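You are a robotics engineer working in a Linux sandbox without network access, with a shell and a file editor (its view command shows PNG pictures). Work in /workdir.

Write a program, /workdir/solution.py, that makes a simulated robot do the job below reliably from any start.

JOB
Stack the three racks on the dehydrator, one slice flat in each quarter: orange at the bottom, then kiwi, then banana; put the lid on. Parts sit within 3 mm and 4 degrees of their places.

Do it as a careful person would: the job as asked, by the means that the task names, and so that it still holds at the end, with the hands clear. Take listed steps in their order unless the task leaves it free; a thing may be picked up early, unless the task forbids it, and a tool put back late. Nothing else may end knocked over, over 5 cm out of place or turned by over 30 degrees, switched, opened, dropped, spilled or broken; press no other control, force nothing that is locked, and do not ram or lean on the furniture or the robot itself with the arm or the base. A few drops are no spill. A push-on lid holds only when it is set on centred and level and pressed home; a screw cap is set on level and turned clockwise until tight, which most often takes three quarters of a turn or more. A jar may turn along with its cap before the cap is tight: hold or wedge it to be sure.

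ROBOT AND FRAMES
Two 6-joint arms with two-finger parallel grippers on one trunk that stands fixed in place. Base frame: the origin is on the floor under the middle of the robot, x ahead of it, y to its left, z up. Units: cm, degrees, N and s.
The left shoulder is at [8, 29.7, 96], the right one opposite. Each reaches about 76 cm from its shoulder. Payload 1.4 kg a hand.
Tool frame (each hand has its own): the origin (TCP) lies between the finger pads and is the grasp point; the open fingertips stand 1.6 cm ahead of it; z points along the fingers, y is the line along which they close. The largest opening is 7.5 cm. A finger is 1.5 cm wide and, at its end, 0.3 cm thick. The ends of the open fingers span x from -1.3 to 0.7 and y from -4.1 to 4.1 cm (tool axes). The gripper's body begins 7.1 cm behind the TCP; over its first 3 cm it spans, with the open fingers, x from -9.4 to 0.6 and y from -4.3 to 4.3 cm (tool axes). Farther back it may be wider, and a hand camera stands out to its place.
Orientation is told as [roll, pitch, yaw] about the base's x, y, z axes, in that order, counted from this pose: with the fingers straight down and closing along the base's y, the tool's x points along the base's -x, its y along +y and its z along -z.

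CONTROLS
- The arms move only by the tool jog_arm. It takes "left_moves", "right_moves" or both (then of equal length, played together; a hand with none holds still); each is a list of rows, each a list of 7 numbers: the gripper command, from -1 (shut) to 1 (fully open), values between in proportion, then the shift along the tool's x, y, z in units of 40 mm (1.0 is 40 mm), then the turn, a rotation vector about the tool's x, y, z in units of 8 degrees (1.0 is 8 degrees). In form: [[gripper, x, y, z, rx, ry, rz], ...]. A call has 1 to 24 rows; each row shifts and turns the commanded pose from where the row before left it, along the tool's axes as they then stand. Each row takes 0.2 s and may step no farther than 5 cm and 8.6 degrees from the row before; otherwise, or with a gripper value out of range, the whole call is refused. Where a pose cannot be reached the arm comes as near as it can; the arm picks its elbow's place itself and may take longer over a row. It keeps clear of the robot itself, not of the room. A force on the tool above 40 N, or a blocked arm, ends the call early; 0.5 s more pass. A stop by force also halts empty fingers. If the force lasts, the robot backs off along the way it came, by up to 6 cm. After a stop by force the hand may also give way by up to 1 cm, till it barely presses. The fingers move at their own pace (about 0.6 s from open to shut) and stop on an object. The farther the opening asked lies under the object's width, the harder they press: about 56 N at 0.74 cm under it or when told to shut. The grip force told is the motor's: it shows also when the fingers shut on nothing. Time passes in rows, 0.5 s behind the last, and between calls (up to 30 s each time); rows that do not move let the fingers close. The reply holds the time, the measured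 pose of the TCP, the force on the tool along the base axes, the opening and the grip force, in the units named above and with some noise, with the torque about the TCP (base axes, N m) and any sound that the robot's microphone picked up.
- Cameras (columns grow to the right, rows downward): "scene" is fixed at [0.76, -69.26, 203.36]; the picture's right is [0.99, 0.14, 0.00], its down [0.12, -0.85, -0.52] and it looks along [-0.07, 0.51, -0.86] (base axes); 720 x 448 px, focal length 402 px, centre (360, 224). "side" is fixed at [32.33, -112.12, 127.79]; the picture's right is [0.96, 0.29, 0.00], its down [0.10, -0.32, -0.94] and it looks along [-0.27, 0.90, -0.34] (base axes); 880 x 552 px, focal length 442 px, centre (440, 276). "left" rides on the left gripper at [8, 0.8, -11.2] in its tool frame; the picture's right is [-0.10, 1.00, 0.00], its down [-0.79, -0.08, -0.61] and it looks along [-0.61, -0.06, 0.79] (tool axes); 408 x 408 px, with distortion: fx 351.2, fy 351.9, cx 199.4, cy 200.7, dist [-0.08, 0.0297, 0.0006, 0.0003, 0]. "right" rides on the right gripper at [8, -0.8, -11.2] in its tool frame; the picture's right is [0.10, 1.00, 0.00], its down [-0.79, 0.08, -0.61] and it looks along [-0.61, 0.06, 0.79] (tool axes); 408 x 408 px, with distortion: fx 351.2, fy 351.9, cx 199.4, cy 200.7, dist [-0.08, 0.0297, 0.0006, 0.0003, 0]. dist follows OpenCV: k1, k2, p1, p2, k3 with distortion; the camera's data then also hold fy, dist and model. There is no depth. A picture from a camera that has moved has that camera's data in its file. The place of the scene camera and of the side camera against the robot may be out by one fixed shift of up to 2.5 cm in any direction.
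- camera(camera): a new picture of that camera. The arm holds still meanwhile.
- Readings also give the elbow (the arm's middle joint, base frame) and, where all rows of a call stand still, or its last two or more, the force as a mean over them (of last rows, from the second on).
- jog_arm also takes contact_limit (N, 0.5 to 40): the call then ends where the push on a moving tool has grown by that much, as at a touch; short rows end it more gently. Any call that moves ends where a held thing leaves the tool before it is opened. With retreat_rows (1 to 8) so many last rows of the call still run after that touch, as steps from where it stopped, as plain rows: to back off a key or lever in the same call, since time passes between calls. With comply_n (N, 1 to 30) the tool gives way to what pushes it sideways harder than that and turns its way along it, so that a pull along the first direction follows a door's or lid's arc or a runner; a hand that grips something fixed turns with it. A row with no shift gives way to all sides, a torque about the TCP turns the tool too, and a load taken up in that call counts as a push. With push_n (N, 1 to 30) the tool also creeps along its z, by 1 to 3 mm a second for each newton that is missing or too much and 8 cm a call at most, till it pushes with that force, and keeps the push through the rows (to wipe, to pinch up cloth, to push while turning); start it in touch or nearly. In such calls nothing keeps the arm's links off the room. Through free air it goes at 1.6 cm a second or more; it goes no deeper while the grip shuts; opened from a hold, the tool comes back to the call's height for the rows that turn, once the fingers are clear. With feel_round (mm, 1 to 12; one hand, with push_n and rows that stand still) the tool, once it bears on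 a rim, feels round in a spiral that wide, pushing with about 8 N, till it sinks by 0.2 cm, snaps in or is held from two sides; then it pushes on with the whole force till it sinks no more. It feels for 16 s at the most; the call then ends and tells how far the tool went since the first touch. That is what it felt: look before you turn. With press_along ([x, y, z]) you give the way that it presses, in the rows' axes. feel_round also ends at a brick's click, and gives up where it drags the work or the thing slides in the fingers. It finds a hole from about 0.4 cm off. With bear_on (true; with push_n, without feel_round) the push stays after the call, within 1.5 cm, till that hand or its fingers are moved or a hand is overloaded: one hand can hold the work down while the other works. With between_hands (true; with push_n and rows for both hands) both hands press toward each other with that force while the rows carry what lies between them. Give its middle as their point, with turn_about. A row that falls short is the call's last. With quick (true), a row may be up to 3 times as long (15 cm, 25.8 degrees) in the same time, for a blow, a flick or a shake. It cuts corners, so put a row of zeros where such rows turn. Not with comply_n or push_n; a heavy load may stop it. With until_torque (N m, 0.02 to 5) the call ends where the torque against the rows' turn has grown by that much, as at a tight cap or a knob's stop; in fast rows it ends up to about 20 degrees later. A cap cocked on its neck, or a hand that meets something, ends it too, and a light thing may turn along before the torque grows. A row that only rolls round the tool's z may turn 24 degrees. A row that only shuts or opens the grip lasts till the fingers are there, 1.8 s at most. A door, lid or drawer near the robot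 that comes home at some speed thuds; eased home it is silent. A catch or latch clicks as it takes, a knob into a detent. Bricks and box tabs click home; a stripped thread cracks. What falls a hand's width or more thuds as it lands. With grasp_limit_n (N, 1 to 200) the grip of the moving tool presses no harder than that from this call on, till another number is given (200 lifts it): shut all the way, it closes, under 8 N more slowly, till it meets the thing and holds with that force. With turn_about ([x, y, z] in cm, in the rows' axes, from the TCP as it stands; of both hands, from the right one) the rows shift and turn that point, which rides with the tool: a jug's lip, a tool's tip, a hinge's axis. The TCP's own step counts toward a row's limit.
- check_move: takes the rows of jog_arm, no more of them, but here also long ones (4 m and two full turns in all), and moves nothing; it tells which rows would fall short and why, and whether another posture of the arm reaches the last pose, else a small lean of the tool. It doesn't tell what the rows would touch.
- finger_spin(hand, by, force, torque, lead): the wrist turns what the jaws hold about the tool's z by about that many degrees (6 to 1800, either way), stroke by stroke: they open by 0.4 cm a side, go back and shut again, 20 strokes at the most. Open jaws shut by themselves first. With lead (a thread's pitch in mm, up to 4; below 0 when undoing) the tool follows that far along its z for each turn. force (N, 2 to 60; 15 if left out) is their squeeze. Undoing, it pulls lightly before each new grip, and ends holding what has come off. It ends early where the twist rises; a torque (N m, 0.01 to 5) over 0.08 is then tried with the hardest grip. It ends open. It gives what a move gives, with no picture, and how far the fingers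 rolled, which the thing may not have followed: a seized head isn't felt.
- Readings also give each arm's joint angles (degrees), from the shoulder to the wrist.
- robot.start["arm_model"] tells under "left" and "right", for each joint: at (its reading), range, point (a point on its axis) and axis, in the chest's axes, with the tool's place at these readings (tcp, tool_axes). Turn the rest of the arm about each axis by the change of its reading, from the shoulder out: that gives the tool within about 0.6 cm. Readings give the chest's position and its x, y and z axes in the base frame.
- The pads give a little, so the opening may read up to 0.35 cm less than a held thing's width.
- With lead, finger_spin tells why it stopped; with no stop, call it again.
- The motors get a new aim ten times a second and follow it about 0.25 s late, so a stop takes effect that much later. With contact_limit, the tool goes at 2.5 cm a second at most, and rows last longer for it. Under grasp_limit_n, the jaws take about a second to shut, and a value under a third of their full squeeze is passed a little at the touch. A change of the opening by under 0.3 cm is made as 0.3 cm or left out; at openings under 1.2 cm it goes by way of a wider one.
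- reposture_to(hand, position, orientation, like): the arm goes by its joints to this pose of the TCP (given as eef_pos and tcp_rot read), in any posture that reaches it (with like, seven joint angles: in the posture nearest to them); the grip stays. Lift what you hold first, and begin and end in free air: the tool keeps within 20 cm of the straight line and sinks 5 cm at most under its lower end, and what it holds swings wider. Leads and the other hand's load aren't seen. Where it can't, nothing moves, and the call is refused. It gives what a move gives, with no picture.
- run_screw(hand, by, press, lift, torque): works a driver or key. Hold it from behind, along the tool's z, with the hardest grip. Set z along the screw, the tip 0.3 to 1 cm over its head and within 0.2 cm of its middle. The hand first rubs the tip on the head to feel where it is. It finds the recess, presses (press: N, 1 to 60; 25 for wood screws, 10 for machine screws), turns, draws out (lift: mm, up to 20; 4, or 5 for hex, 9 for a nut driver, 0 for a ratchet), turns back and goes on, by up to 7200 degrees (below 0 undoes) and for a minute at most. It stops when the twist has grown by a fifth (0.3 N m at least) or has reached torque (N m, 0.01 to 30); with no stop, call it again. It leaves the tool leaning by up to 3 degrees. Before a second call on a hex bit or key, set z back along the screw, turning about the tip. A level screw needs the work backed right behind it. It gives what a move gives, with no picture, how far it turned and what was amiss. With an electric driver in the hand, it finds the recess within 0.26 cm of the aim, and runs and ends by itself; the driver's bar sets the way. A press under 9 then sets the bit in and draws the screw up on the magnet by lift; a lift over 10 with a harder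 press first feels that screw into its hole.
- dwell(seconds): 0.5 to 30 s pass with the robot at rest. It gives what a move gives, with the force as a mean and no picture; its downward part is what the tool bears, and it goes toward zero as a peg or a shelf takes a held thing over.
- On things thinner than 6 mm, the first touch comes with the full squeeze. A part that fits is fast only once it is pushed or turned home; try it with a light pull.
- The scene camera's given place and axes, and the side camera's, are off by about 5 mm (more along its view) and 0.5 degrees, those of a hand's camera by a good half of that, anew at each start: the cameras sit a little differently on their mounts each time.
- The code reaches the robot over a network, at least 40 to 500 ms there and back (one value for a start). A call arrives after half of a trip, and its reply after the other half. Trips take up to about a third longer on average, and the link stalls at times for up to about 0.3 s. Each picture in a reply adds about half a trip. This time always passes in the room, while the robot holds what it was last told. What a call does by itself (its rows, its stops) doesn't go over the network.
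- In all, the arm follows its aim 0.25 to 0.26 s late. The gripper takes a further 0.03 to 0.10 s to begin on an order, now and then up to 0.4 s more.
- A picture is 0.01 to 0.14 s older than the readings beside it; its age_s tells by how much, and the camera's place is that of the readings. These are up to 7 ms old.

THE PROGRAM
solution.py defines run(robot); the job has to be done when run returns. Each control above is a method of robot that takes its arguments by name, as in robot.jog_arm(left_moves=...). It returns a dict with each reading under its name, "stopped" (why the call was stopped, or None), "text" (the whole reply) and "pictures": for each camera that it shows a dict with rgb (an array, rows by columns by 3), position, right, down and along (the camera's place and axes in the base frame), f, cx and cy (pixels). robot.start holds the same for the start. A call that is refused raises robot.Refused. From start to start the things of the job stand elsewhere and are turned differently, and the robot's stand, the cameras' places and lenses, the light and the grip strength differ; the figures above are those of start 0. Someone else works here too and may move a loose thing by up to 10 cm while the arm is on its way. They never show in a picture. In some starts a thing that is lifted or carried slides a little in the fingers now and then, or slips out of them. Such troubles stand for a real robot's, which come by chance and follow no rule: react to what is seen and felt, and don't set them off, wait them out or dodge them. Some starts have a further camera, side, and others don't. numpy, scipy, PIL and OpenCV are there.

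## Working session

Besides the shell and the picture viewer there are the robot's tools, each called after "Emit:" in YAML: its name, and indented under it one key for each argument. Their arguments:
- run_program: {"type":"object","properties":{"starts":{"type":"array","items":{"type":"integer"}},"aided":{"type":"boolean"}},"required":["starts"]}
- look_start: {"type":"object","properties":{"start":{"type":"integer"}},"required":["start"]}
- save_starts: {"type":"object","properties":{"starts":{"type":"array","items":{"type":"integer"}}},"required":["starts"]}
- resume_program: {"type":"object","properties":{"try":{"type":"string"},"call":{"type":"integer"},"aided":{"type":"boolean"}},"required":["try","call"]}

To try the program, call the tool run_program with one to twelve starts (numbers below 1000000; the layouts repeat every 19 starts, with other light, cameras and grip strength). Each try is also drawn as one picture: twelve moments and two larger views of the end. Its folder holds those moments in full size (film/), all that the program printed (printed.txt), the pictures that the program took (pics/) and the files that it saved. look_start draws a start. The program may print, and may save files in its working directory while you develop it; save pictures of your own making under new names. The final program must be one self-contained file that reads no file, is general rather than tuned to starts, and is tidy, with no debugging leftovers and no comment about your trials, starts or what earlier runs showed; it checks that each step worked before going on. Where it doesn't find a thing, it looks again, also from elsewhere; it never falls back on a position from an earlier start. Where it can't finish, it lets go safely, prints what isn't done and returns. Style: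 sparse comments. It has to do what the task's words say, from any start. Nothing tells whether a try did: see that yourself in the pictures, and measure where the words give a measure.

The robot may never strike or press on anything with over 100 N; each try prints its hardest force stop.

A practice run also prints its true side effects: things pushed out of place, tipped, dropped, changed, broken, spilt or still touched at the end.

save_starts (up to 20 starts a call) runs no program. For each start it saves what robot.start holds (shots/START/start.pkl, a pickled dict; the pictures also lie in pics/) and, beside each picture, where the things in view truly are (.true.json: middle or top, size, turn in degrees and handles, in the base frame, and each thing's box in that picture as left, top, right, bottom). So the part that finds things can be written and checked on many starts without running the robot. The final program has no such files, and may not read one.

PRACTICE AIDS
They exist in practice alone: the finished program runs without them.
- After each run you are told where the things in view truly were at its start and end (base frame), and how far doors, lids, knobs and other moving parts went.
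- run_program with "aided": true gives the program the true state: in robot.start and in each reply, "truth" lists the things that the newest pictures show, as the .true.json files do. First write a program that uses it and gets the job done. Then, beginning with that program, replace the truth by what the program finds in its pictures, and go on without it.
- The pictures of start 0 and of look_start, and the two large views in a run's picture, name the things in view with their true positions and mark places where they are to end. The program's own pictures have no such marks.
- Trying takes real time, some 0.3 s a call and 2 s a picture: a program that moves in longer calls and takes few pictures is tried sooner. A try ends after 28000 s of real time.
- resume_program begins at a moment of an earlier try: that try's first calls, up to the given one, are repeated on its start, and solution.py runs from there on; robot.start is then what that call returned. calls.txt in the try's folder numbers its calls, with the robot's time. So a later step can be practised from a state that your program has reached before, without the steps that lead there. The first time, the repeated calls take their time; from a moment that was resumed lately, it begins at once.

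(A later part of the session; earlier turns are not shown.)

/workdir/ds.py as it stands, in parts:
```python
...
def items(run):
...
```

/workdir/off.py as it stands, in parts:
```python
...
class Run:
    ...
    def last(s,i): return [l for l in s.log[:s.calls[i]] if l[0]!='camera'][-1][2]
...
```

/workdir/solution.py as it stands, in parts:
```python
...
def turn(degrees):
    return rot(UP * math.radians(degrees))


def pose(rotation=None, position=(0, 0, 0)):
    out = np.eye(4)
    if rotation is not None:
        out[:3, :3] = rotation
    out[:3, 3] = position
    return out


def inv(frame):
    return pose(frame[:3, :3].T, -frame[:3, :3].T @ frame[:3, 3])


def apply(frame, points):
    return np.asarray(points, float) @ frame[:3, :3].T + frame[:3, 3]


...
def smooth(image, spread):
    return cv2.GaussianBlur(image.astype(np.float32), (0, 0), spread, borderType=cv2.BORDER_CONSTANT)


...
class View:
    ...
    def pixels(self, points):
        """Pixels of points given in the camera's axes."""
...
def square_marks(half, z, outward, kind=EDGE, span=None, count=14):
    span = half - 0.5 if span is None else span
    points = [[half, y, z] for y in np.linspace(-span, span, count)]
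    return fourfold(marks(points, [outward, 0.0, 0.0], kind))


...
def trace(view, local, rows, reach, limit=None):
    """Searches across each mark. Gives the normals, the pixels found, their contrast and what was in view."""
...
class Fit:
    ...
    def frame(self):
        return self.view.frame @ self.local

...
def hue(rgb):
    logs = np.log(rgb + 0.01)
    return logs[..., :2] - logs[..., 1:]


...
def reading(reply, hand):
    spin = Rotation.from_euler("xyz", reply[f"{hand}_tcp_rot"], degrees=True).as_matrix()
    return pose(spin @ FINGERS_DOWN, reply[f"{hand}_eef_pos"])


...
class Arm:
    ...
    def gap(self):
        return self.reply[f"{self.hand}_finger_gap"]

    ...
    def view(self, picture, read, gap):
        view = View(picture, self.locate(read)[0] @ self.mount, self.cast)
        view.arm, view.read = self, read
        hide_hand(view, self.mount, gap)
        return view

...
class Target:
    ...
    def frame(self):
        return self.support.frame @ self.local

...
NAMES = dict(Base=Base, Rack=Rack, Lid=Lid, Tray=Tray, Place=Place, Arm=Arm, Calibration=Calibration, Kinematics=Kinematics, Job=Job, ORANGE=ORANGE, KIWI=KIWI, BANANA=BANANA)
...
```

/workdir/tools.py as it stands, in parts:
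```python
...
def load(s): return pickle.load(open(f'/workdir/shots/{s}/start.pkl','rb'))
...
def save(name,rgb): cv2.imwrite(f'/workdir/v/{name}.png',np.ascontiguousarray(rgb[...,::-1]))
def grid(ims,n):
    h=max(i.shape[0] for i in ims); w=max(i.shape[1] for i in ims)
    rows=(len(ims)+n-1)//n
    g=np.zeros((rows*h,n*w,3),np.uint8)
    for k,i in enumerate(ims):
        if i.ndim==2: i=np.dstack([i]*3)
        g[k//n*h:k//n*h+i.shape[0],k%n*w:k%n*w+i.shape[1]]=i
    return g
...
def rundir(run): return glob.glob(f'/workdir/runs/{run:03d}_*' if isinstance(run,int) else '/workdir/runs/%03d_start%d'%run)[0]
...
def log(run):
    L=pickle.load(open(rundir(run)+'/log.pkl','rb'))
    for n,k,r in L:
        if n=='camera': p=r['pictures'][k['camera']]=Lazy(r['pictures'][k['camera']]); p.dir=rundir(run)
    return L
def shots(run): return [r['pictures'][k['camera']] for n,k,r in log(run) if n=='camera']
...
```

```bash
cd /workdir && cat src/exp15.py; cat t2.py; cat t1.py; cat ck.py; cat off.py; cat rep.py; cat fin.py; cat sh.py
```

```text
def EXP(job):
    job.survey(); checkpoint(job)
    rng = np.random.default_rng(1)
    def rd(s): return '%.2f/%.1f%s' % (arm.gap, arm.reply[arm.hand + '_grasp_force'], '!' if s else '')
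    def g(o, f=None, n=2):
        arm.opening = o
        return rd(arm.send([arm.aim] * n, **({'grasp_limit_n': f} if f else {})))
    for fruit, depth in ((ORANGE, 0.07), (KIWI, 0.0), (BANANA, 0.03)):
      for index, part in enumerate(sorted(job.all(fruit), key=lambda p: -p.centre[1])):
        arm = job.nearer_arm(part.centre + [0, 6, 0])
        m = Planner(job).merits(arm, part, part) - abs(LEANS - 24)[:, None] / 30
        if not np.isfinite(m.max()): continue
        i, j = np.unravel_index(m.argmax(), m.shape); yaw, lean = YAWS[j], LEANS[i]
        try:
            job.approach(arm, part, backed(grasp_on(fruit, part.frame, yaw, lean), 6), fruit.width + 1.1)
            goal = grasp_on(fruit, part.likely, yaw, lean)
            job.reach(arm, backed(goal, 1.8), 0.2); job.reach(arm, goal, 0.12, step=0.6)
        except Trouble as t: note('TROUBLE', t); continue
        out = []; land = fruit.width - depth
        for n in range(12 if fruit is KIWI else 22):
            if index % 2:
                a = g(fruit.width + depth, 200, 1); b = g(arm.gap - 0.21, None, 1)
            else:
                a = g(fruit.width + min(fruit.ease, .37), 200); b = g(2.0, 1.0)
            c = rd(arm.move(shifted(goal, 0.8 * UP), shifted(goal, 0.05 * UP), step=0.8, rest=1))
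            out.append(a[:4] + '>' + b + '>' + c)
            if '!' in c: arm.move(goal)
            g(fruit.width + 0.6, None, 1)
            arm.opening = fruit.width + 1.1; arm.move(goal @ pose(None, [0, rng.uniform(-.12, .12), 0]), grasp_limit_n=200)
        note('GRIP', fruit.name[0], index % 2, arm.hand[0], lean, '%.0f,%.0f' % tuple(part.centre[:2]), *out)
        arm.move(backed(goal, 4))
from ck import *
import glob
j=load_ck(sorted(glob.glob('runs/024_start4/ck3*'))[0]); arm=j.left
part=j.all(Rack)[0]; print(part.centre,part.yaw,j.top.centre,j.top.yaw)
seat=Target(Rack,j.top,pose(None,3.3*UP)); m=Planner(j).move(part,seat); print(m.merit,m.yaw,m.lean)
goal=grasp_on(Rack,part.frame,m.yaw,m.lean); arm.held=part,inv(goal)@part.frame; j.forget(part)
type(arm).tool=property(lambda s:shifted(goal,1.5*UP)); type(arm).gap=2.5
hover=shifted(seat.frame@j.put_yaw(arm,seat)@inv(arm.held[1]),2.4*UP); room=j.room()
for z in range(0,24,2): t=shifted(arm.tool,z*UP); print(z,round(arm.margin(t),1),round(room.clearance(arm,t),1),end=' | ')
print(arm.margin(hover),room.clearance(arm,hover))
print(len(room.route(arm,hover)))
from off import *
import sys
for run,pic,c in (((24,6),74,[44.93,1.44,75.64]),((24,10),77,None),((24,14),53,None)):
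    R=Run(run)
    if c is None: c=[float(x) for x in [l for l in open(rundir(run)+'/notes.txt') if 'p%d] forget'%pic in l][0].split('[')[2].strip(']\n').split()]
    m=[m for k in KINDS for m in R.of(pic,k)][0]; v=R.view(m); c=np.array(c)
    print(run,[(round(s,2),g[:3,3]-c) for s,g in spot_slices(BANANA,v,c,5)], tone(v.colours(c+circle(1,0)).mean(0)/255), m['cast'], R.pic(pic)['rgb'][tuple(v.pixels(apply(inv(v.frame),c+[1,0,0])).astype(int)[::-1])])
import os,sys,pickle
sys.path.insert(0,'/workdir')
import solution as S
from solution import *
S.note=lambda *a: None
def load_ck(path):
    S.NAMES['robot']=None
    return S.Loader(open(path,'rb')).load()
from tools import *
def note(*a): pass
G=lib('kin','see','models','parts','find','arm','room','table','plan','job'); G['note']=note; globals().update(G)
KINDS={k.name:k for k in (Rack,Lid,*FRUITS)}
class Run:
    def __init__(s,run):
        s.log=log(run); s.meas=pickle.load(open(rundir(run)+'/meas.pkl','rb'))
        s.calls=[i for i,l in enumerate(s.log) if l[0]=='camera']
    def pic(s,i): n,k,r=s.log[s.calls[i]]; return r['pictures'][k['camera']]
    def truth(s,i):
        r=s.log[s.calls[i]][2]
        return r.get('truth') or s.log[s.calls[i]-1][2].get('truth',[])
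    def last(s,i): return [l for l in s.log[:s.calls[i]] if l[0]!='camera'][-1][2]
    def view(s,m):
        v=View(s.pic(m['pic']),m['frame'],m['cast']); v.free=np.unpackbits(m['free'])[:408*408].reshape(408,408); v.arm=v.read=None; return v
    def of(s,pic,kind): return [m for m in s.meas if m['pic']==pic and m['kind']==kind and abs(m['sig']-(s.pic(pic)['rgb'][:9,:9]/m['cast']).mean(2).sum())<.5]
def tframe(t,kind): return pose(turn(t['yaw']),[*t['centre'][:2],(sum(t['foot_top_z'])-t['size'][2])/2+kind.origin])
def true_in_room(R,pic,name):
    """true frames of slices in the room frame of this picture, by way of the rack fit"""
    m=[m for m in R.of(pic,'rack') if m['fit']]
    if not m: return None,[]
    m=m[-1]; F=m['fit'][0]; T=R.truth(pic); racks=[t for t in T if 'rack' in t['name'] and t['centre'][2]>80]
    if not racks: return None,[]
    r=tframe(max(racks,key=lambda t:t['centre'][2]),Rack); d=heading(F[:3,0])-heading(r[:3,0]); r=r@pose(turn(d-wrap(d,90)))
    return R.view(m),[F@inv(r)@tframe(t,KINDS[name]) for t in T if name in t['name'] and t['centre'][2]>r[2,3]]
import sys,re,glob,itertools
run=int(sys.argv[1])
for d in sorted(glob.glob('runs/%03d_start*'%run),key=lambda d:int(d.split('start')[1])):
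    if len(sys.argv)>2 and d.split('start')[1] not in sys.argv[2:]: continue
    L=open(d+'/notes.txt').read().split('\n'); out=[]
    for l in L:
        w=l.split()
        if len(w)<4: continue
        if w[3]=='MOVE': out.append(w[4][0]+w[5][0].upper()+w[8]+('' if w[-1]=='True' else 's'))
        elif w[3]=='PULL': out.append('PULL'+w[4][0])
        elif w[3]=='TROUBLE': out.append('{%s %s %s}'%(w[0][1:],w[2][:-1],' '.join(x for x in w[4:] if x not in('the','slice','its','can','be','to'))))
        elif w[3] in('DONE','GAVE','Traceback'): out.append('<%s>'%l)
        elif w[3] in('forget','unseen','moved','askew'): out.append('(%s %s %s)'%(w[3],w[4][0],w[2][:-1]))
    out=[k+('x%d'%n if n>1 else '') for k,n in((k,len(list(g))) for k,g in itertools.groupby(out))]
    print(d[5:],' '.join(out)[:1100])
from tools import *
import sys
def turn2(d): c,s=np.cos(np.radians(d)),np.sin(np.radians(d)); return np.array([[c,-s],[s,c]])
def final(run):
    L=pickle.load(open(rundir(run)+'/log.pkl','rb')); T=[r['truth'] for n,k,r in L if r.get('truth')]
    last=T[-1]; base=[t for TT in T for t in TT if 'base' in t['name']][-1]; B=np.array(base['centre'][:2]); R=turn2(-base['yaw'])
    on=[t for t in last if np.hypot(*(t['centre'][:2]-B))<9]
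    racks=sorted([t for t in on if 'rack' in t['name']],key=lambda t:t['centre'][2]); out=[]
    lids=[t for TT in T for t in TT if 'lid' in t['name']]
    for t in racks+lids[-1:]:
        d=R@(t['centre'][:2]-B)*10; s='%s%.1f(%.0f,%.0f,%.0fd,t%d)'%(t['name'].split()[-1][0].upper(),t['centre'][2],*d,(t['yaw']-base['yaw']+45)%90-45,t['tilt'])
        for u in on:
            if 'slice' in u['name'] and -2<u['centre'][2]-t['centre'][2]<1:
                s+=' %s%.1f/%.1f'%(u['name'][0],10*np.hypot(*(abs(turn2(-t['yaw'])@(np.array(u['centre'][:2])-t['centre'][:2]))-4.38)),10*np.hypot(*(abs(R@(u['centre'][:2]-B))-4.38)))+('t%d'%u['tilt'] if u['tilt'] else '')
        out.append(s)
    return ' | '.join(out)
if __name__=='__main__':
    r=int(sys.argv[1])
    for s in sys.argv[2:] or sorted(int(d.split('start')[1]) for d in glob.glob('runs/%03d_start*'%r)): print(s,final((r,int(s))))
from off import *
import sys
run=(int(sys.argv[1]),int(sys.argv[2])); R=Run(run); ims=[]
for pic in map(int,sys.argv[3:]):
    im=cv2.resize(R.pic(pic)['rgb'],None,fx=1.25,fy=1.25,interpolation=cv2.INTER_CUBIC); info=[]
    for kind in KINDS.values():
        for m in R.of(pic,kind.name):
            v=R.view(m); F=m['fit'][0] if m['fit'] else m['guess']; L=inv(v.frame)@F; eye=inv(L)[:3,3]; col=(0,255,0) if m['fit'] else (255,0,0)
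            pts=np.vstack([circle(1.3,2.65),square_marks(8.1,.6,1)[:,:3]]) if kind is Rack else kind.marks(eye) if kind is Lid else kind.marks(eye,kind.width)
            draw(v,L,pts,col,im,z=1.25); info.append(kind.name[0]+(':%.2f/%d'%m['fit'][1:3] if m['fit'] else ':-'))
    print(pic,*info); cv2.putText(im,str(pic),(5,20),0,.6,(255,0,0),2); ims.append(im[:380])
save('g',grid(ims,3))
```

```bash
cd /workdir && ls -d runs/026*; grep -h "GRIP . 1" runs/026_start11/notes.txt runs/026_start8/notes.txt | cut -c1-420; cat g6.py; cat runs/026_start8/printed.txt | head; ls runs/026_start8 | head -20
```

```text
runs/026_start1
runs/026_start11
runs/026_start13
runs/026_start15
runs/026_start16
runs/026_start2
runs/026_start5
runs/026_start8
[284 409 p25] GRIP o 1 l 24 38,12 5.55>5.28/2.0>5.28/2.8 5.59>5.32/2.1>5.32/2.3 5.51>5.28/2.3>5.28/2.8 5.59>5.32/2.0>5.32/2.1 5.62>5.36/2.3>5.36/1.9 5.55>5.28/2.8>5.28/2.7 5.59>5.32/1.9>5.32/1.4 5.51>5.28/2.6>5.28/2.9 5.59>5.32/1.9>5.32/2.4 5.62>5.32/1.5>5.32/1.3 5.55>5.28/2.6>5.28/2.3 5.59>5.32/1.6>5.32/1.9 5.62>5.32/2.0>5.32/1.2 5.55>5.24/1.8>5.28/1.9 5.59>5.28/1.9>5.28/1.5 5.59>5.28/0.6>5.28/0.0 5.59>5.28/0.8>5.28
[515 690 p27] GRIP o 1 l 24 36,-2 5.55>5.28/2.1>5.28/1.7 5.59>5.28/1.4>5.28/1.8 5.59>5.32/1.3>5.32/1.5 5.62>5.36/1.3>5.36/0.4 5.55>5.28/1.7>5.28/1.6 5.59>5.28/1.1>5.28/1.5 5.59>5.32/1.3>5.32/1.0 5.62>5.32/1.2>5.32/0.9 5.55>5.28/2.2>5.28/2.3 5.59>5.28/1.0>5.28/1.4 5.59>5.32/0.9>5.32/1.4 5.62>5.32/0.8>5.32/1.1 5.55>5.24/2.1>5.24/1.7 5.55>5.28/1.2>5.28/1.9 5.59>5.32/1.7>5.32/1.2 5.62>5.32/0.3>5.32/0.8 5.55>5.24/2.0>5.24
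[647 854 p29] GRIP k 1 l 24 31,13 4.64>4.33/0.6>4.33/1.2 4.64>4.33/0.8>4.33/0.7 4.56>4.26/0.9>4.26/0.7 4.60>4.29/0.7>4.29/1.3 4.60>4.29/0.6>4.29/0.8 4.60>4.33/0.4>4.33/0.2 4.64>4.33/0.9>4.33/0.3 4.64>4.33/0.8>4.33/0.2 4.64>4.37/0.5>4.37/0.8 4.56>4.29/1.1>4.29/0.6 4.60>4.29/0.6>4.29/0.7 4.60>4.29/0.9>4.29/0.7
[780 1017 p31] GRIP k 1 l 24 29,-1 4.64>4.33/1.1>4.33/0.7 4.64>4.33/0.4>4.33/1.1 4.64>4.33/0.8>4.33/0.6 4.56>4.26/0.9>4.26/0.1 4.56>4.29/0.7>4.29/0.5 4.60>4.29/1.1>4.29/0.7 4.60>4.29/0.6>4.29/0.8 4.60>4.29/0.2>4.29/0.5 4.60>4.33/0.8>4.33/0.5 4.64>4.33/0.9>4.33/1.3 4.64>4.33/0.1>4.37/1.6 4.56>4.29/1.5>4.29/1.4
[905 1171 p33] GRIP b 1 l 0 25,14 3.38>3.08/0.7>3.08/0.5 3.31>3.00/0.8>3.00/1.3 3.31>3.04/1.2>3.04/1.6 3.34>3.04/1.0>3.04/0.9 3.34>3.08/1.1>3.08/0.9 3.38>3.08/0.9>3.08/0.6 3.27>2.93/2.2>2.93/2.5 3.31>3.04/1.2>3.04/1.1 3.34>3.04/1.0>3.04/1.0 3.34>3.08/1.0>3.08/1.2 3.38>3.08/0.8>3.08/0.8 3.31>3.00/1.0>3.00/1.5 3.31>3.04/1.2>3.04/0.8 3.34>3.04/1.2>3.04/1.2 3.34>3.08/1.0>3.08/0.5 3.38>3.08/0.9>3.08/1.0 3.27>2.93/1.8>2.93
[1140 1457 p35] GRIP b 1 l 24 23,-1 3.31>3.00/1.1>3.00/1.0 3.31>3.04/0.9>3.00/1.5 3.31>3.04/0.5>3.04/0.8 3.34>3.04/0.5>3.04/0.7 3.34>3.08/0.5>3.08/0.9 3.38>3.08/0.6>3.08/0.9 3.27>3.00/1.1>3.00/1.3 3.31>3.04/1.3>3.04/1.1 3.34>3.04/1.1>3.04/0.7 3.34>3.08/1.9>3.08/1.2 3.34>3.08/1.0>3.08/0.8 3.38>3.12/2.0>3.12/2.1 3.31>3.00/1.0>3.00/1.1 3.31>3.04/0.9>3.04/1.8 3.34>3.08/1.6>3.08/0.6 3.34>3.08/0.6>3.08/1.7 3.38>3.12/2.0>3.
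[283 442 p25] GRIP o 1 l 24 47,12 5.55>5.29/2.2>5.29/2.7 5.59>5.33/1.4>5.33/2.2 5.51>5.29/2.7!>5.29/2.4 5.59>5.33/2.1>5.33/1.8 5.51>5.25/2.1>5.29/2.6 5.59>5.33/2.1>5.33/1.9 5.62>5.33/0.6>5.33/1.1 5.55>5.29/2.4>5.29/2.1 5.59>5.33/1.7>5.33/1.7 5.62>5.37/1.6>5.37/1.3 5.55>5.29/2.1>5.29/2.9 5.59>5.33/1.7>5.33/1.6 5.51>5.25/2.5>5.25/2.3 5.59>5.33/1.0>5.33/1.9 5.62>5.33/1.4>5.33/1.7 5.55>5.29/2.3>5.29/2.7 5.59>5.33/1.7>5.3
[520 766 p27] GRIP o 1 l 24 45,-3 5.51>5.29/3.1!>5.29/3.6 5.59>5.33/1.7>5.33/2.2 5.55>5.29/3.0>5.33/3.0 5.62>5.37/3.1>5.37/2.7 5.55>5.33/2.8!>5.33/2.9 5.62>5.37/2.5>5.37/1.3 5.55>5.33/3.2>5.33/3.3 5.62>5.37/1.7>5.37/1.9 5.55>5.33/2.8!>5.33/2.5 5.62>5.37/2.3>5.37/2.2 5.55>5.33/2.5!>5.33/2.5 5.62>5.37/2.1>5.37/1.9 5.55>5.29/2.6>5.33/1.8 5.62>5.33/2.0>5.33/1.5 5.55>5.29/2.1>5.29/1.8 5.59>5.33/1.9>5.33/2.2 5.51>5.25/2.2>
[652 949 p29] GRIP k 1 l 24 40,13 4.59>4.29/1.3>4.29/0.9 4.59>4.33/1.2>4.33/1.3 4.62>4.33/0.8>4.33/0.9 4.62>4.37/0.6>4.37/0.7 4.55>4.18/1.6>4.18/2.1 4.59>4.29/0.6>4.29/0.7 4.62>4.33/0.4>4.33/0.4 4.62>4.33/0.8>4.33/0.2 4.62>4.37/0.5>4.37/0.5 4.55>4.25/1.0>4.29/1.2 4.59>4.29/0.9>4.29/1.2 4.59>4.29/1.3>4.29/0.6
[784 1130 p31] GRIP k 1 l 24 38,-2 4.62>4.33/0.8>4.33/0.9 4.62>4.33/0.7>4.33/0.7 4.62>4.37/0.8>4.37/0.6 4.55>4.25/1.1>4.25/1.3 4.59>4.29/0.6>4.29/0.9 4.59>4.29/1.0>4.29/0.6 4.62>4.33/0.6>4.33/1.2 4.62>4.33/0.8>4.33/0.3 4.62>4.37/0.1>4.37/0.7 4.55>4.25/0.9>4.25/0.5 4.59>4.29/0.8>4.29/0.9 4.59>4.29/1.3>4.29/0.6
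[1017 1452 p33] GRIP b 1 l 24 34,14 3.29>3.00/1.2>3.00/1.6 3.29>3.03/1.3!>3.03/1.4 3.33>3.07/1.6>3.07/1.0 3.37>3.07/1.1>3.07/0.7 3.29>3.00/1.6>3.00/1.6 3.29>3.03/0.9>3.03/1.1 3.33>3.03/1.3>3.07/1.3 3.37>3.07/0.9>3.07/0.7 3.37>3.11/0.7>3.11/1.4 3.29>3.03/1.4>3.03/1.2 3.33>3.03/1.0>3.03/0.9 3.33>3.07/1.4>3.07/1.0 3.37>3.07/0.6>3.07/0.9 3.37>3.11/0.8>3.11/0.8 3.29>3.00/1.3>3.00/1.0 3.29>3.03/1.5>3.03/0.5 3.33>3.03/1.2>3
[1150 1631 p35] GRIP b 1 l 24 32,-1 3.37>3.07/1.0>3.07/1.0 3.37>3.11/0.8>3.11/1.1 3.29>3.00/0.7>3.00/1.5 3.29>3.03/0.7>3.03/1.2 3.33>3.03/0.3>3.03/1.3 3.37>3.07/1.2>3.07/0.7 3.37>3.11/1.0>3.11/1.0 3.29>3.00/1.0>3.00/1.4 3.29>3.03/1.1>3.03/1.3 3.33>3.07/1.4>3.07/1.5 3.37>3.07/0.9>3.07/0.4 3.29>3.00/1.4>3.00/0.8 3.29>3.03/2.2>3.03/1.6 3.33>3.03/1.0>3.03/0.9 3.37>3.07/0.9>3.07/1.2 3.37>3.11/1.0>3.11/1.5 3.29>3.03/1.0>3.
import glob,re,numpy as np,collections,sys
R=collections.defaultdict(list)
for d in sorted(glob.glob('runs/%s_start*'%sys.argv[1])):
  for l in open(d+'/notes.txt'):
    if 'GRIP' not in l: continue
    w=l.split(); f,m=w[4],w[5]; G=w[9:]
    v=np.array([[float(x) for x in re.findall(r'[\d.]+',g)] for g in G])
    for i,x in enumerate(v):
        if m=='1': dent=np.median(np.maximum(v[i:i+4,2],v[i:i+4,4]))<.3 and x[4]<.35 and x[0]-x[1]>.1
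        else: dent=min(x[1],x[3])<{'o':5.05,'k':3.85,'b':2.7}[f]
        R[f,m].append((*x,dent,'!' in G[i]))
        if dent: print(d[14:],f,m,i,*G[max(i-1,0):i+3]); break
for f in 'okb':
  for m in '01':
    A=np.array(R[f,m]); print(f,m,len(A),'dents',A[:,5].sum(),'pre',np.percentile(A[:,0],[2,50,98]))
    c=collections.defaultdict(list)
    for x in A: c['%.2f%s'%(round((x[0]-x[3])/.05)*.05,'!'*int(x[6]))].append(x[4])
    print('    ',' '.join('%s:%d(%.1f)'%(k,len(c[k]),np.median(c[k])) for k in sorted(c)))
calls.txt
ck52.pkl
film
film.png
log.pkl
meas.pkl
notes.txt
p0.png
p1.png
p10.png
p11.png
p12.png
p13.png
p14.png
p15.png
p16.png
p17.png
p18.png
p19.png
p2.png
```

```bash
cd /workdir && ls shots | head -30 | tr '\n' ' '; python3 - <<'E'
import json,glob
for s in range(19):
    seen={}
    for f in glob.glob(f'shots/{s}/pics/*.true.json')+glob.glob(f'shots/{s}/*.true.json'):
        d=json.load(open(f)); d=d if isinstance(d,list) else d.get('things',d)
        for t in d:
            if not any(k in t['name'] for k in('slice','rack','base','lid')): seen[t['name']]=t
    print(s,[{k:v for k,v in t.items() if k!='box'} for t in seen.values()])
E
grep -h " tray " runs/02[346]_*/notes.txt | cut -c1-120; cat tools.py
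```

```text
0 1 10 11 12 13 14 15 16 17 18 2 3 4 5 6 7 8 9 0 []
1 []
2 []
3 []
4 []
5 []
6 []
7 []
8 []
9 []
10 []
11 []
12 []
13 []
14 []
15 []
16 []
17 []
18 []
[52 88 p23] tray [51.11 -1.22 73.83] 5.31 (22.56536865234375, 31.654035568237305)
[50 66 p23] tray [ 52.6  -26.1   73.63] 88.21 (31.406543731689453, 22.887264251708984)
[52 84 p23] tray [38.78  8.97 73.84] 84.76 (31.521291732788086, 22.216333389282227)
[51 95 p23] tray [49.41  1.06 73.84] 88.57 (31.35270118713379, 22.43048858642578)
[52 89 p23] tray [49.93  2.09 73.71] 0.63 (22.84477424621582, 31.33601951599121)
[54 94 p24] tray [32.77 -3.46 74.03] 58.31 (31.31392478942871, 22.082317352294922)
[51 78 p23] tray [ 51.88 -10.05  73.64] 1.08 (22.816692352294922, 31.782075881958008)
[52 88 p23] tray [51.21 -1.18 73.74] 6.01 (22.441801071166992, 31.588634490966797)
[53 91 p24] tray [ 48.08 -20.02  73.55] 86.53 (31.306190490722656, 22.57221794128418)
[50 66 p23] tray [ 52.53 -25.98  73.72] 88.29 (30.915332794189453, 23.138946533203125)
[51 77 p23] tray [ 46.34 -15.85  73.71] 79.99 (31.397218704223633, 22.794845581054688)
[50 70 p23] tray [ 49.06 -19.77  73.75] 90.00 (31.5, 22.75)
[54 94 p24] tray [32.9  -3.39 73.92] 58.39 (31.34757423400879, 22.225004196166992)
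[51 79 p23] tray [ 51.85 -10.    73.67] 0.87 (22.83449935913086, 31.549406051635742)
[52 80 p23] tray [47.   -6.16 73.72] 78.11 (31.3135929107666, 22.583898544311523)
[51 89 p23] tray [48.26 -1.49 73.81] 87.14 (31.5980281829834, 22.4719295501709)
[52 88 p23] tray [31.54  9.66 73.89] 82.57 (31.54798126220703, 21.276294708251953)
[52 85 p23] tray [38.76  8.95 73.82] 84.29 (31.468050003051758, 22.48784065246582)
[51 95 p23] tray [49.34  0.99 73.8 ] 88.32 (31.30998992919922, 22.2697811126709)
[52 89 p23] tray [50.11  2.12 73.67] 0.78 (22.43282699584961, 31.329252243041992)
[53 85 p23] tray [49.78 14.6  73.99] 31.61 (22.945640563964844, 31.331199645996094)
[52 82 p23] tray [37.92 10.43 73.68] 78.92 (31.823091506958008, 22.38896942138672)
[52 95 p23] tray [40.15  9.23 74.21] 83.66 (31.417770385742188, 22.500423431396484)
import pickle, json, numpy as np, cv2, glob, os
def load(s): return pickle.load(open(f'/workdir/shots/{s}/start.pkl','rb'))
def truth(s):
    out=[]
    for f in glob.glob(f'/workdir/shots/{s}/pics/*.true.json'):
        for t in json.load(open(f))['things']:
            if not any(t['name']==o['name'] and t.get('centre')==o.get('centre') for o in out): out.append(t)
    return out
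def save(name,rgb): cv2.imwrite(f'/workdir/v/{name}.png',np.ascontiguousarray(rgb[...,::-1]))
def grid(ims,n):
    h=max(i.shape[0] for i in ims); w=max(i.shape[1] for i in ims)
    rows=(len(ims)+n-1)//n
    g=np.zeros((rows*h,n*w,3),np.uint8)
    for k,i in enumerate(ims):
        if i.ndim==2: i=np.dstack([i]*3)
        g[k//n*h:k//n*h+i.shape[0],k%n*w:k%n*w+i.shape[1]]=i
    return g
import sys; sys.path.insert(0,'/workdir/src')
np.set_printoptions(precision=2,suppress=True,linewidth=180)
def pics(run,cam=None):
    L=pickle.load(open(glob.glob(f'/workdir/runs/{run:03d}_*')[0]+'/log.pkl','rb'))
    return [l for l in L if l['what']=='pic' and (cam is None or l['cam']==cam)]
def KD(p):
    return np.array([[p['f'],0,p['cx']],[0,p.get('fy',p['f']),p['cy']],[0,0,1.]]), np.array(p.get('dist',np.zeros(5)),float)
def campose(p):
    from kin import pose, Rotation
    return pose(Rotation.from_matrix(np.array([p['right'],p['down'],p['along']]).T).as_matrix(),p['position'])
def rectify(p,T,half,res,z=0):
    K,D=KD(p); g=np.arange(-half,half,res)+res/2
    X,Y=np.meshgrid(g,g); P=np.stack([X,Y,np.full_like(X,z)],-1).reshape(-1,3)@T[:3,:3].T+T[:3,3]
    uv=cv2.projectPoints(P,np.zeros(3),np.zeros(3),K,D)[0].reshape(len(g),len(g),2).astype(np.float32)
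    return cv2.remap(p['rgb'],uv[...,0],uv[...,1],cv2.INTER_CUBIC)
def lib(*names):
    g={}
    exec(compile(''.join(open(f'/workdir/src/{n}.py').read() for n in names),'lib','exec'),g)
    return g
def draw(view,local,pts,col=(255,0,0),im=None,z=2):
    if im is None: im=cv2.resize(np.clip(view.rgb,0,255).astype(np.uint8),None,fx=z,fy=z,interpolation=cv2.INTER_CUBIC)
    P=np.asarray(pts)[:,:3]@local[:3,:3].T+local[:3,3]
    for u in view.pixels(P): cv2.circle(im,tuple(np.round(((u+.5)*z-.5)*8).astype(int).tolist()),6,col,-1,cv2.LINE_AA,3)
    return im
def rundir(run): return glob.glob(f'/workdir/runs/{run:03d}_*' if isinstance(run,int) else '/workdir/runs/%03d_start%d'%run)[0]
class Lazy(dict):
    def __getitem__(s,k):
        v=dict.__getitem__(s,k)
        return np.ascontiguousarray(cv2.imread(s.dir+'/'+v)[...,::-1]) if k=='rgb' and isinstance(v,str) else v
def log(run):
    L=pickle.load(open(rundir(run)+'/log.pkl','rb'))
    for n,k,r in L:
        if n=='camera': p=r['pictures'][k['camera']]=Lazy(r['pictures'][k['camera']]); p.dir=rundir(run)
    return L
def shots(run): return [r['pictures'][k['camera']] for n,k,r in log(run) if n=='camera']
def sheet(run,idx,n=4,h=320,z=1,gamma=1):
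    S=shots(run); ims=[]
    for i in idx:
        im=cv2.resize((255*(S[i]['rgb'][:h]/255.)**gamma).astype(np.uint8),None,fx=z,fy=z,interpolation=cv2.INTER_CUBIC); cv2.putText(im,str(i),(5,20),0,.6,(255,0,0),2); ims.append(im)
    save('g',grid(ims,n))
```

```bash
cd /workdir && python3 - <<'E'
from tools import *
ims=[]
for run,pics in (((26,11),(9,12,32)),((25,9),(12,26,30)),((24,0),(11,12,30)),((24,7),(12,20,32))):
    S=shots(run)
    for i in pics:
        im=S[min(i,len(S)-1)]['rgb'][:330].copy(); cv2.putText(im,'%s %d'%(run,i),(5,20),0,.5,(255,0,0),2); ims.append(im)
save('g',grid(ims,4))
E
```

```text
(no output)
```

View /workdir/v/g.png

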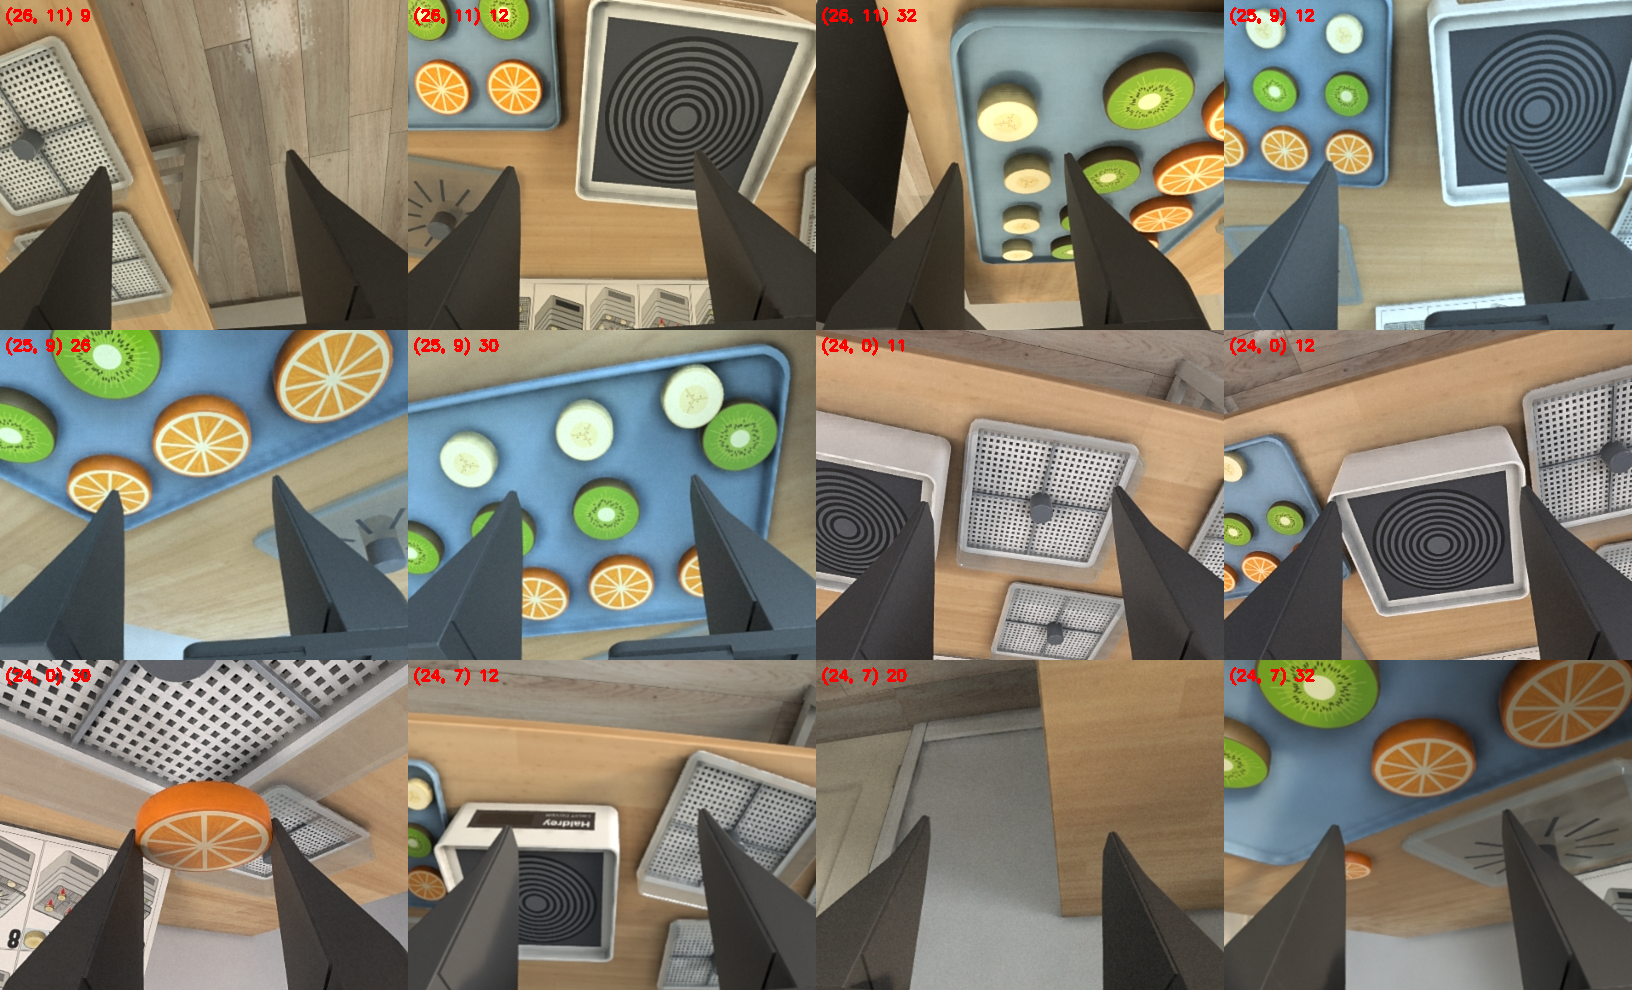

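```bash
cd /workdir && cp solution.py sol_old.py && cat > t3.py <<'E'
import sys,glob
sys.path.insert(0,'/workdir')
import sol_old as S
from sol_old import *
from tools import log,rundir,draw,save,grid
S.note=lambda *a:None; S.NAMES['robot']=None
class L(S.Loader):
    def find_class(s,m,n): return getattr(S,n) if m=='solution' else super().find_class(m,n)
def tmarks(eye,half,top,low):
    rows=square_marks(1,0,-1,span=0.8,count=25); rows[:,:2]*=half
    rows[:,2]=np.where(np.sum((eye-rows[:,:3])*rows[:,3:6],axis=1)<0,low,top); return rows
def views(run,j):
    out=[]; last=None
    for n,k,r in log(run):
        if n=='camera':
            arm=getattr(j,k['camera']); out.append(arm.view(r['pictures'][arm.hand],reading(last,arm.hand),last[arm.hand+'_finger_gap']))
            if len(out)>40: break
        else: last=r
    return out
if __name__=='__main__':
  for run in ((24,0),(24,7),(24,14),(23,13),(23,15),(23,16),(26,11),(26,8)):
    cks=sorted(glob.glob(rundir(run)+'/ck*'),key=lambda f:int(f.split('ck')[-1][:-4])); j=L(open(cks[min(8,len(cks)-1)],'rb')).load()
    F=j.tray.frame@pose(turn(90*(j.tray.kind.half[0]<j.tray.kind.half[1]))); F[2,3]=j.height
    V=views(run,j); x=np.array([0,0,0,15.7,11,1.1,0.1])
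    for reach in (10,4):
        obs=[]
        for v in V:
            t=copy.copy(v); t.rgb=(100-60*hue(smooth(v.rgb,.7)/255+.03).sum(-1,keepdims=True)).repeat(3,2).astype(np.float32)
            loc=inv(v.frame)@F@pose(turn(x[2]),[*x[:2],0]); eye=inv(loc)[:3,3]; rows=tmarks(eye,x[3:5],x[5],x[6])
            n,f,c,vis=trace(t,loc,rows,reach); k=(c>.06)&(apply(loc,rows[:,:3])[:,2]>3)&(np.linalg.norm(rows[:,:3]-eye,axis=1)<45)
            if k.sum()>8: obs.append((v,eye,k,n[k],f[k]))
        def res(x):
            o=[]
            for v,eye,k,n,f in obs:
                P=apply(inv(v.frame)@F@pose(turn(x[2]),[*x[:2],0]),tmarks(eye,x[3:5],x[5],x[6])[k,:3]); o.append(np.sum(n*(v.pixels(P)-f),1)*P[:,2]/350)
            return np.concatenate(o)
        r=optimize.least_squares(res,x,loss='cauchy',f_scale=.1,diff_step=None,x_scale=1,jac='3-point'); x=r.x
    print(run,x,len(obs),len(r.fun),np.median(abs(r.fun)).round(3))
E
python3 t3.py 2>&1 | tail -12
```

```text
(24, 0) [ 0.04 -0.05  0.07 15.66 11.16  1.23  0.55] 20 437 0.05
(24, 7) [-0.02  0.08  0.25 15.59 11.12  1.46  0.35] 17 358 0.088
(24, 14) [ 0.15 -0.76  1.48 15.66 11.09  1.27  0.16] 21 380 0.067
(23, 13) [ 0.07 -0.03  0.18 15.57 11.02  1.4   0.23] 20 452 0.061
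(23, 15) [ 0.11 -0.16  0.45 15.6  11.09  1.39  0.33] 18 393 0.051
(23, 16) [-0.05 -0.09  0.61 15.63 11.33  1.32  0.23] 20 378 0.044
(26, 11) [-0.09  0.44  0.38 15.62 11.02  1.4   0.39] 20 530 0.054
(26, 8) [ 0.07  0.06  0.23 15.65 10.95  1.7   0.63] 20 617 0.05
```

```bash
cd /workdir && python3 t1.py 2>&1 | tail -5 | cut -c1-250; python3 rep.py 24 | cut -c1-900; python3 rep.py 23 | cut -c1-600; python3 fin.py 24 0 7 14; python3 fin.py 23 13 15 16
```

```text
numpy/_core/_methods.py:136: RuntimeWarning: invalid value encountered in divide
  ret = um.true_divide(
(24, 6) [] [-0.07  0.06  0.  ] [1.07 1.   0.9 ] [253 254 229]
(24, 10) [] [nan nan nan] [1.03 1.   0.98] [251 164  52]
(24, 14) [] [-0.22 -0.18 -0.61] [1.03 1.   0.92] [54 66 74]
024_start0 rL12 oL28 oL32 oL28 oR44s (unseen o p38) oL24 rL28 kL24 kL28 kL24 kL32 PULLr rL28 bL24 bL20 bL28 bL12 bL24 PULLl lL56s lL20 <[434 779 p100] DONE>
024_start3 rL28 oR32 oL24 oL36x18 <[480 692 p88] GAVE UP too many tries failed>
024_start4 rL20 {67 p26 left arm was stopped on way} rL16 oL28x2 oL24 oL0 PULLr rL28 kL4 kL28 kL24 kL20 kL0 PULLr rL28 {315 p75 left arm has no free way} rL28 {332 p78 left arm has no free way} rL28 {347 p81 left arm has no free way} rL28 (moved r p84) {357 p84 rack lies elsewhere} rL36 {367 p86 left arm has no free way} rL32 {385 p89 left arm has no free way} rL32 {401 p92 left arm has no free way} rL32 {417 p95 left arm has no free way} rL32 {433 p98 left arm has no free way} <[437 773 p98] GAVE UP too many tries failed>
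024_start6 rL20 oL36 (unseen o p29) oR40s oL36 oL32x3 oR28s oL32 oL24 (unseen o p54) (unseen a p57) oR32s oL32 rL20 kL28 kL24 (forget b p74) kL36 kR28s {380 p80 kiwi could not lifted} kR28s (unseen a p84) (forget b p89) kL32 (unseen k p123) {501 p126 kiwi is gone from place} (forget b p128) kL28 (unseen k p162) {586 p165 kiwi is gone from place} (forget b p167) kL32 (unseen k p201) {671 p204 kiwi is gone from place} (forget b p206) kL32 (unseen k p240) {757 p243 kiwi is gone from place} (forget b p245) kL28 (unseen k p279) {842 p282 kiwi is gone from place} (forget b p284) kL28 (unseen k p318) {927 p321 kiwi is gone from place} (forget b p323) kL32 (unseen k p357) {1012 p360 kiwi is gone from place} (forget b p362) kL32 (unseen k p396) {1097 p399 kiwi is gone from place} (forget b p401) kL28 (unseen k p435) {1182 p438 kiwi is gone from place} (forget b p440) kL32 (unseen k p474) {1267 p4
024_start7 rL16 oL36 oL32x2 oR28s (unseen o p38) oL24 rL36 kL24 kL28 kL16 kL32 PULLr rL28 bL16 bL28 (unseen b p75) bL16 bL28x3 bL36 lR52s lL28 <[516 804 p104] DONE>
024_start10 PULLdx3 rL24 oR28 oL32 oR36 oL36 oL12 oL36x2 {241 p57 orange could not lifted} oL8 oL36x4 oR28 (forget b p77) rL28 kL36 {399 p83 left arm was stopped on way} kL36 kR32 kL28 kR36 kL16 kL36 kL40 {549 p103 kiwi could not lifted} {554 p103 left arm has no free way} {555 p103 left arm has no free way} kL36 (moved r p120) {593 p120 kiwi lies elsewhere} kL24 {601 p121 left arm was stopped on way} kL16 kL28 {638 p126 fingers missed kiwi} kL36 (moved r p127) kL36 {668 p130 left arm was stopped on way} kL36x2 {697 p135 kiwi lies elsewhere} kL36 (moved r p137) kL36 {722 p139 kiwi lies elsewhere} <[722 1319 p139] GAVE UP too many tries failed>
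024_start12 PULLdx2 rL28 oR28 oL28 oR36 oL36x2 oL40 (unseen o p50) oR40s {256 p54 orange could not lifted} oL40 oL36 {307 p59 fingers missed orange} oL36 {320 p60 fingers missed orange} oL40 (unseen o p61) {341 p64 fingers missed orange} oL40 (unseen o p65) {357 p66 fingers missed orange} oR40 (unseen o p67) {381 p70 fingers missed orange} oL36 {397 p71 fingers missed orange} oL40 (unseen o p72) {409 p73 left arm was stopped on way} oL28 oR36 {445 p78 fingers missed orange} oL40 (unseen o p79) oL40x2 (unseen o p86) <[509 785 p89] GAVE UP too many tries failed>
024_start14 rL24 oL36 oR36 oL24 oR44s oL36x3 oR16s oL32 (forget b p53) rL24 kL24 kL8 kL28x2 kL36 kR12s kL28 {415 p81 left arm was stopped} kL28 {446 p84 left arm was stopped} kL28 PULLr rL28 {506 p94 left arm was stopped on way} rL28 bL24 bL20x2 bL28 bL32 bL40 lR56s lL32 <[704 1129 p129] DONE>
023_start0 rL12 oL28 oL32 oL28 oR44s (forget o p38) (unseen o p38) {127 p39 orange is gone from place} oR44s (forget o p40) (unseen o p40) {131 p41 orange is gone from place} oR44s (forget o p42) (unseen o p42) {135 p43 orange is gone from place} oR44s (forget o p44) (unseen o p44) {139 p45 orange is gone from place} oR44s (forget o p46) (unseen o p46) {143 p47 orange is gone from place} oR44s (forget o p48) (unseen o p48) {147 p49 orange is gone from place} oR44s (forget o p50) (unseen o p50) {151 p51 orange is gone from place} oR44s (forget o p52) (unseen o p52) {155 p53 orange is gone from 
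023_start4 rL20 {67 p26 left arm was stopped on way} rL20 (moved r p29) {77 p29 rack lies elsewhere} rL20 oL28 oL24 oL28 oL0 PULLr rL28 kL24 kL4 kL28 {252 p62 left arm was stopped on way} kL28 (forget k p64) (unseen k p64) {262 p65 kiwi is gone from place} kL28 (forget k p66) (unseen k p66) {266 p67 kiwi is gone from place} kL28 (forget k p68) (unseen k p68) {270 p69 kiwi is gone from place} kL28 (forget k p70) (unseen k p70) {274 p71 kiwi is gone from place} kL28 (forget k p72) (unseen k p72) {278 p73 kiwi is gone from place} kL28 (forget k p74) (unseen k p74) {282 p75 kiwi is gone from place
023_start6 rL20 oL36 oL32 oR32s oL32 (moved r p39) oL32 oL36 oR28s oL32x2 oL4 oL32 oL24 (forget o p63) (unseen o p63) {292 p64 orange is gone from place} {292 p64 no orange brought quarter}x2 oL24 (forget o p66) (unseen o p66) {298 p67 orange is gone from place} oL24 (forget o p69) (unseen o p69) {304 p70 orange is gone from place} oL24 (forget o p72) (unseen o p72) {310 p73 orange is gone from place} oL0 (moved r p78) oL0 rL20 (moved r p84) {356 p84 rack lies elsewhere} (moved r p85) rL20 {373 p88 rack did not go down} rL20 {401 p94 rack did not go down} rL20 {430 p100 rack did not go down} r
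023_start12 rL28 oR28 oR36 oL40 (unseen o p35) oL40x2 (unseen o p42) oR36 {217 p48 no orange brought quarter}x14 <[217 343 p48] GAVE UP too many tries failed>
023_start13 rL12 oL28x2 {93 p32 orange could not lifted} oL28 oL0 oL20 rL32 kL4 kL24x2 kL28 rL40 bL12x4 lL40 <[373 647 p84] DONE>
023_start15 rL12 oL32 oL24 oL36 oL28 rL32 kL28x4 PULLr rL28 bL16 bL12 bL28x2 PULLl lR56s lL24 (moved l p90) {393 p90 lid lies elsewhere} lL24 <[414 841 p95] DONE>
023_start16 rL12 oL24 oL32 oL36x2 rL36 kL24x2 kL28 kL24 {230 p56 kiwi could not lifted} kL36 PULLr rL28 bL12x2 bL24x3 PULLl lL56s lL20 (moved l p95) {435 p95 lid lies elsewhere} lL20 (moved l p97) {439 p97 lid lies elsewhere} lL20 <[461 821 p102] DONE>
0 R83.8(0,0,0d,t0) o1.9/1.9 o1.5/1.5 o0.9/0.9 o0.9/0.9 | R87.1(-0,-1,0d,t0) k0.5/1.5 k0.9/1.0 k0.5/0.9 k0.5/1.3 | R90.4(1,-0,0d,t0) b1.6/0.6 b2.3/1.3 b1.5/1.9 b0.5/0.6
7 R83.8(-1,-0,0d,t0) o0.5/0.9 o0.9/0.9 o1.5/2.5 o0.5/1.4 | R87.1(-2,-0,0d,t0) k1.5/0.6 k0.9/1.4 k1.4/0.9 k1.7/0.9 | R90.4(-1,-0,0d,t0) b2.3/1.8 b2.3/2.3 b0.9/0.6 b2.0/1.6
14 R83.8(1,-0,0d,t0) o1.6/0.6 o1.7/1.4 o2.1/2.1 | R87.1(1,-0,-1d,t0) k1.4/1.1 k0.3/1.8 k1.2/2.0 k0.3/2.0 | R90.4(0,0,0d,t0) b1.1/1.1 b1.1/1.1 b1.1/1.1 b2.0/2.0 | L93.6(0,0,0d,t0)
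13 R83.8(1,0,-1d,t0) o1.5/1.8 o0.9/2.4 o0.9/1.0 o0.6/1.4 | R87.1(-0,2,-1d,t0) k0.5/2.6 k1.8/1.3 k2.3/2.6 k0.5/1.2 | R90.4(-1,3,-1d,t0) b2.3/2.4 b2.3/3.2 b1.9/1.2 b1.6/2.6
15 R83.8(1,1,0d,t0) o2.0/1.5 o0.9/1.0 o1.0/0.9 o2.3/3.0 | R87.1(1,1,0d,t0) k1.5/0.1 k1.0/2.3 k1.0/2.2 k0.9/1.0 | R90.4(2,2,-1d,t0) b1.2/1.0 b2.0/3.7 b2.8/3.0 b1.2/2.9
16 R83.8(1,-1,0d,t0) o0.4/1.0 o2.9/3.4 o0.8/0.7 o1.7/1.0 | R87.1(2,-2,0d,t0) k1.8/3.3 k1.9/2.8 k0.7/2.6 k1.8/1.0 | R90.4(2,-1,0d,t0) b0.4/2.4 b3.2/1.0 b1.8/1.9 b1.3/1.8
```

```bash
cd /workdir && cat st.py | head -30; echo ----; cat st2.py | head -30; grep -h -A3 "at put" runs/024_start0/notes.txt | head -12 | cut -c1-170
```

```text
import sys,re,glob,numpy as np
np.set_printoptions(precision=1,suppress=True,linewidth=200)
rows=[]
for run in sys.argv[1:]:
  for d in sorted(glob.glob('runs/%03d_start*'%int(run))):
    mv=None
    for l in open(d+'/notes.txt'):
        w=l.split()
        if len(w)<4: continue
        if w[3]=='MOVE': mv=w; rack=None
        if w[3]=='rack': rack=w[4]
        if w[3]=='laid' and mv[-1]=='True':
            n=[float(x) for x in re.findall(r'-?\d+\.?\d*',l.split('laid')[1])]
            if len(n)<5: continue
            m=np.hypot(*n[:2]); t=10*np.hypot(abs(n[3])-4.38,abs(n[4])-4.38); rows.append((d[5:],w[2],mv[4],mv[5],int(mv[8]),m,t,rack))
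print(len(rows),'true',np.percentile([r[6] for r in rows],[50,75,90,95]),'meas',np.percentile([r[5] for r in rows],[50,75,90,95]))
for r in rows:
    if max(r[5:7])>1.7: print(*r[:5],'meas %.1f true %.1f'%r[5:7],r[7])
----
import sys,re,glob,pickle,numpy as np
from ck import *
np.set_printoptions(precision=1,suppress=True,linewidth=200,sign=' ',floatmode='fixed')
def nums(s): return np.array([float(x) for x in re.findall(r'-?\d+\.?\d*',s)])
rows=[]
for run in sys.argv[1:]:
  for d in sorted(glob.glob('runs/%03d_start*'%int(run))):
    if d.endswith('023_start6'): continue
    mv=None; L=pickle.load(open(d+'/log.pkl','rb'))
    for l in open(d+'/notes.txt'):
        w=l.split()
        if len(w)<4: continue
        if w[3]=='MOVE': mv=w; to=nums(l.split(' to ')[1])[:3]
        if w[3]=='rack': rack=w[4]
        if w[3]=='load': load=nums(l.split('[')[2])
        if w[3]=='at' and w[4]=='grasp': gr=nums(l.split('[')[2])[:3]; G=reading(L[int(w[0][1:])][2],mv[5])
        if w[3]=='at' and w[4]=='put': put=nums(l.split('[')[2])[:3]; k=int(w[0][1:]); T=reading(L[k][2],mv[5]); tp=nums(l.split('T[')[1])
        if w[3]=='laid' and mv[-1]=='True':
            n=nums(l.split('laid')[1])
            if len(n)<5: continue
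            tr=L[int(w[0][1:])][2]['truth']; rk=min((t for t in tr if 'rack' in t['name']),key=lambda t:np.linalg.norm(t['centre']-to))
            ts=min((t for t in tr if mv[4] in t['name']),key=lambda t:np.linalg.norm(t['centre']-to))
            te=turn(rk['yaw'])@[*(n[3:5]-4.38*np.sign(n[3:5])),0]*10
            H=turn(-(heading(T[:3,1])-90)); 
            r=dict(kind=mv[4],lean=int(mv[8]),meas=(H@[*n[:2],0])[:2],true=(H@te)[:2],put=-(H@T[:3,:3]@put),rel=(H@(ts['centre']-tp[:3]))*10,load=H@T[:3,:3]@FINGERS_DOWN@rot([0,np.radians(int(mv[8])),0])@load[:3],gr=-(turn(90-heading(G[:3,1]))@G[:3,:3]@gr))
            rows.append(r); r['s']=' '.join(map(str,(d[9:],w[2],mv[4][0],mv[8],'meas',r['meas'],'true',r['true'],'hand',r['put'],'release',r['rel'],'load',load[:3],load[4:5],rack)))
for k in ('orange','kiwi','banana'):
    R=sorted([r for r in rows if r['kind']==k],key=lambda r:r['lean'])
    if len(rows)<70:
        for r in R: print(r['s'])
[89 178 p30] at put [ 0.6  0.6  1.6  0.1 -0.5 -0.2] F [0.0, -0.2, -0.3] T[53.5, 33.2, 83.0] 46 t0
[92 181 p31] laid [-0.63 -0.23  0.25] true (array([-4.39, -4.23]), 0, 0.4)
[92 181 p31] ck
[92 181 p31] MOVE orange left 5.48 lean 32 [58.03 -4.06 75.35] to [55.31 24.22 83.05] True
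--
[107 209 p33] at put [ 0.4 -0.   0.1 -0.  -0.2  0.1] F [1.1, 0.3, 0.0] T[54.2, 24.7, 82.8] 6 t0
[110 212 p34] laid [-0.23  0.96  0.25] true (array([-4.34,  4.29]), 0, 0.4)
[110 212 p34] ck
[110 212 p34] MOVE orange left 3.91 lean 28 [56.44 10.64 75.4 ] to [46.55 23.56 83.1 ] True
--
[122 236 p36] at put [ 1.  -0.5  1.3  0.3 -0.4 -0.1] F [-0.1, -0.2, 0.6] T[45.7, 23.9, 82.9] 26 t0
[125 239 p37] laid [1.23 0.15 0.25] true (array([4.2 , 4.35]), 0, 0.4)
```

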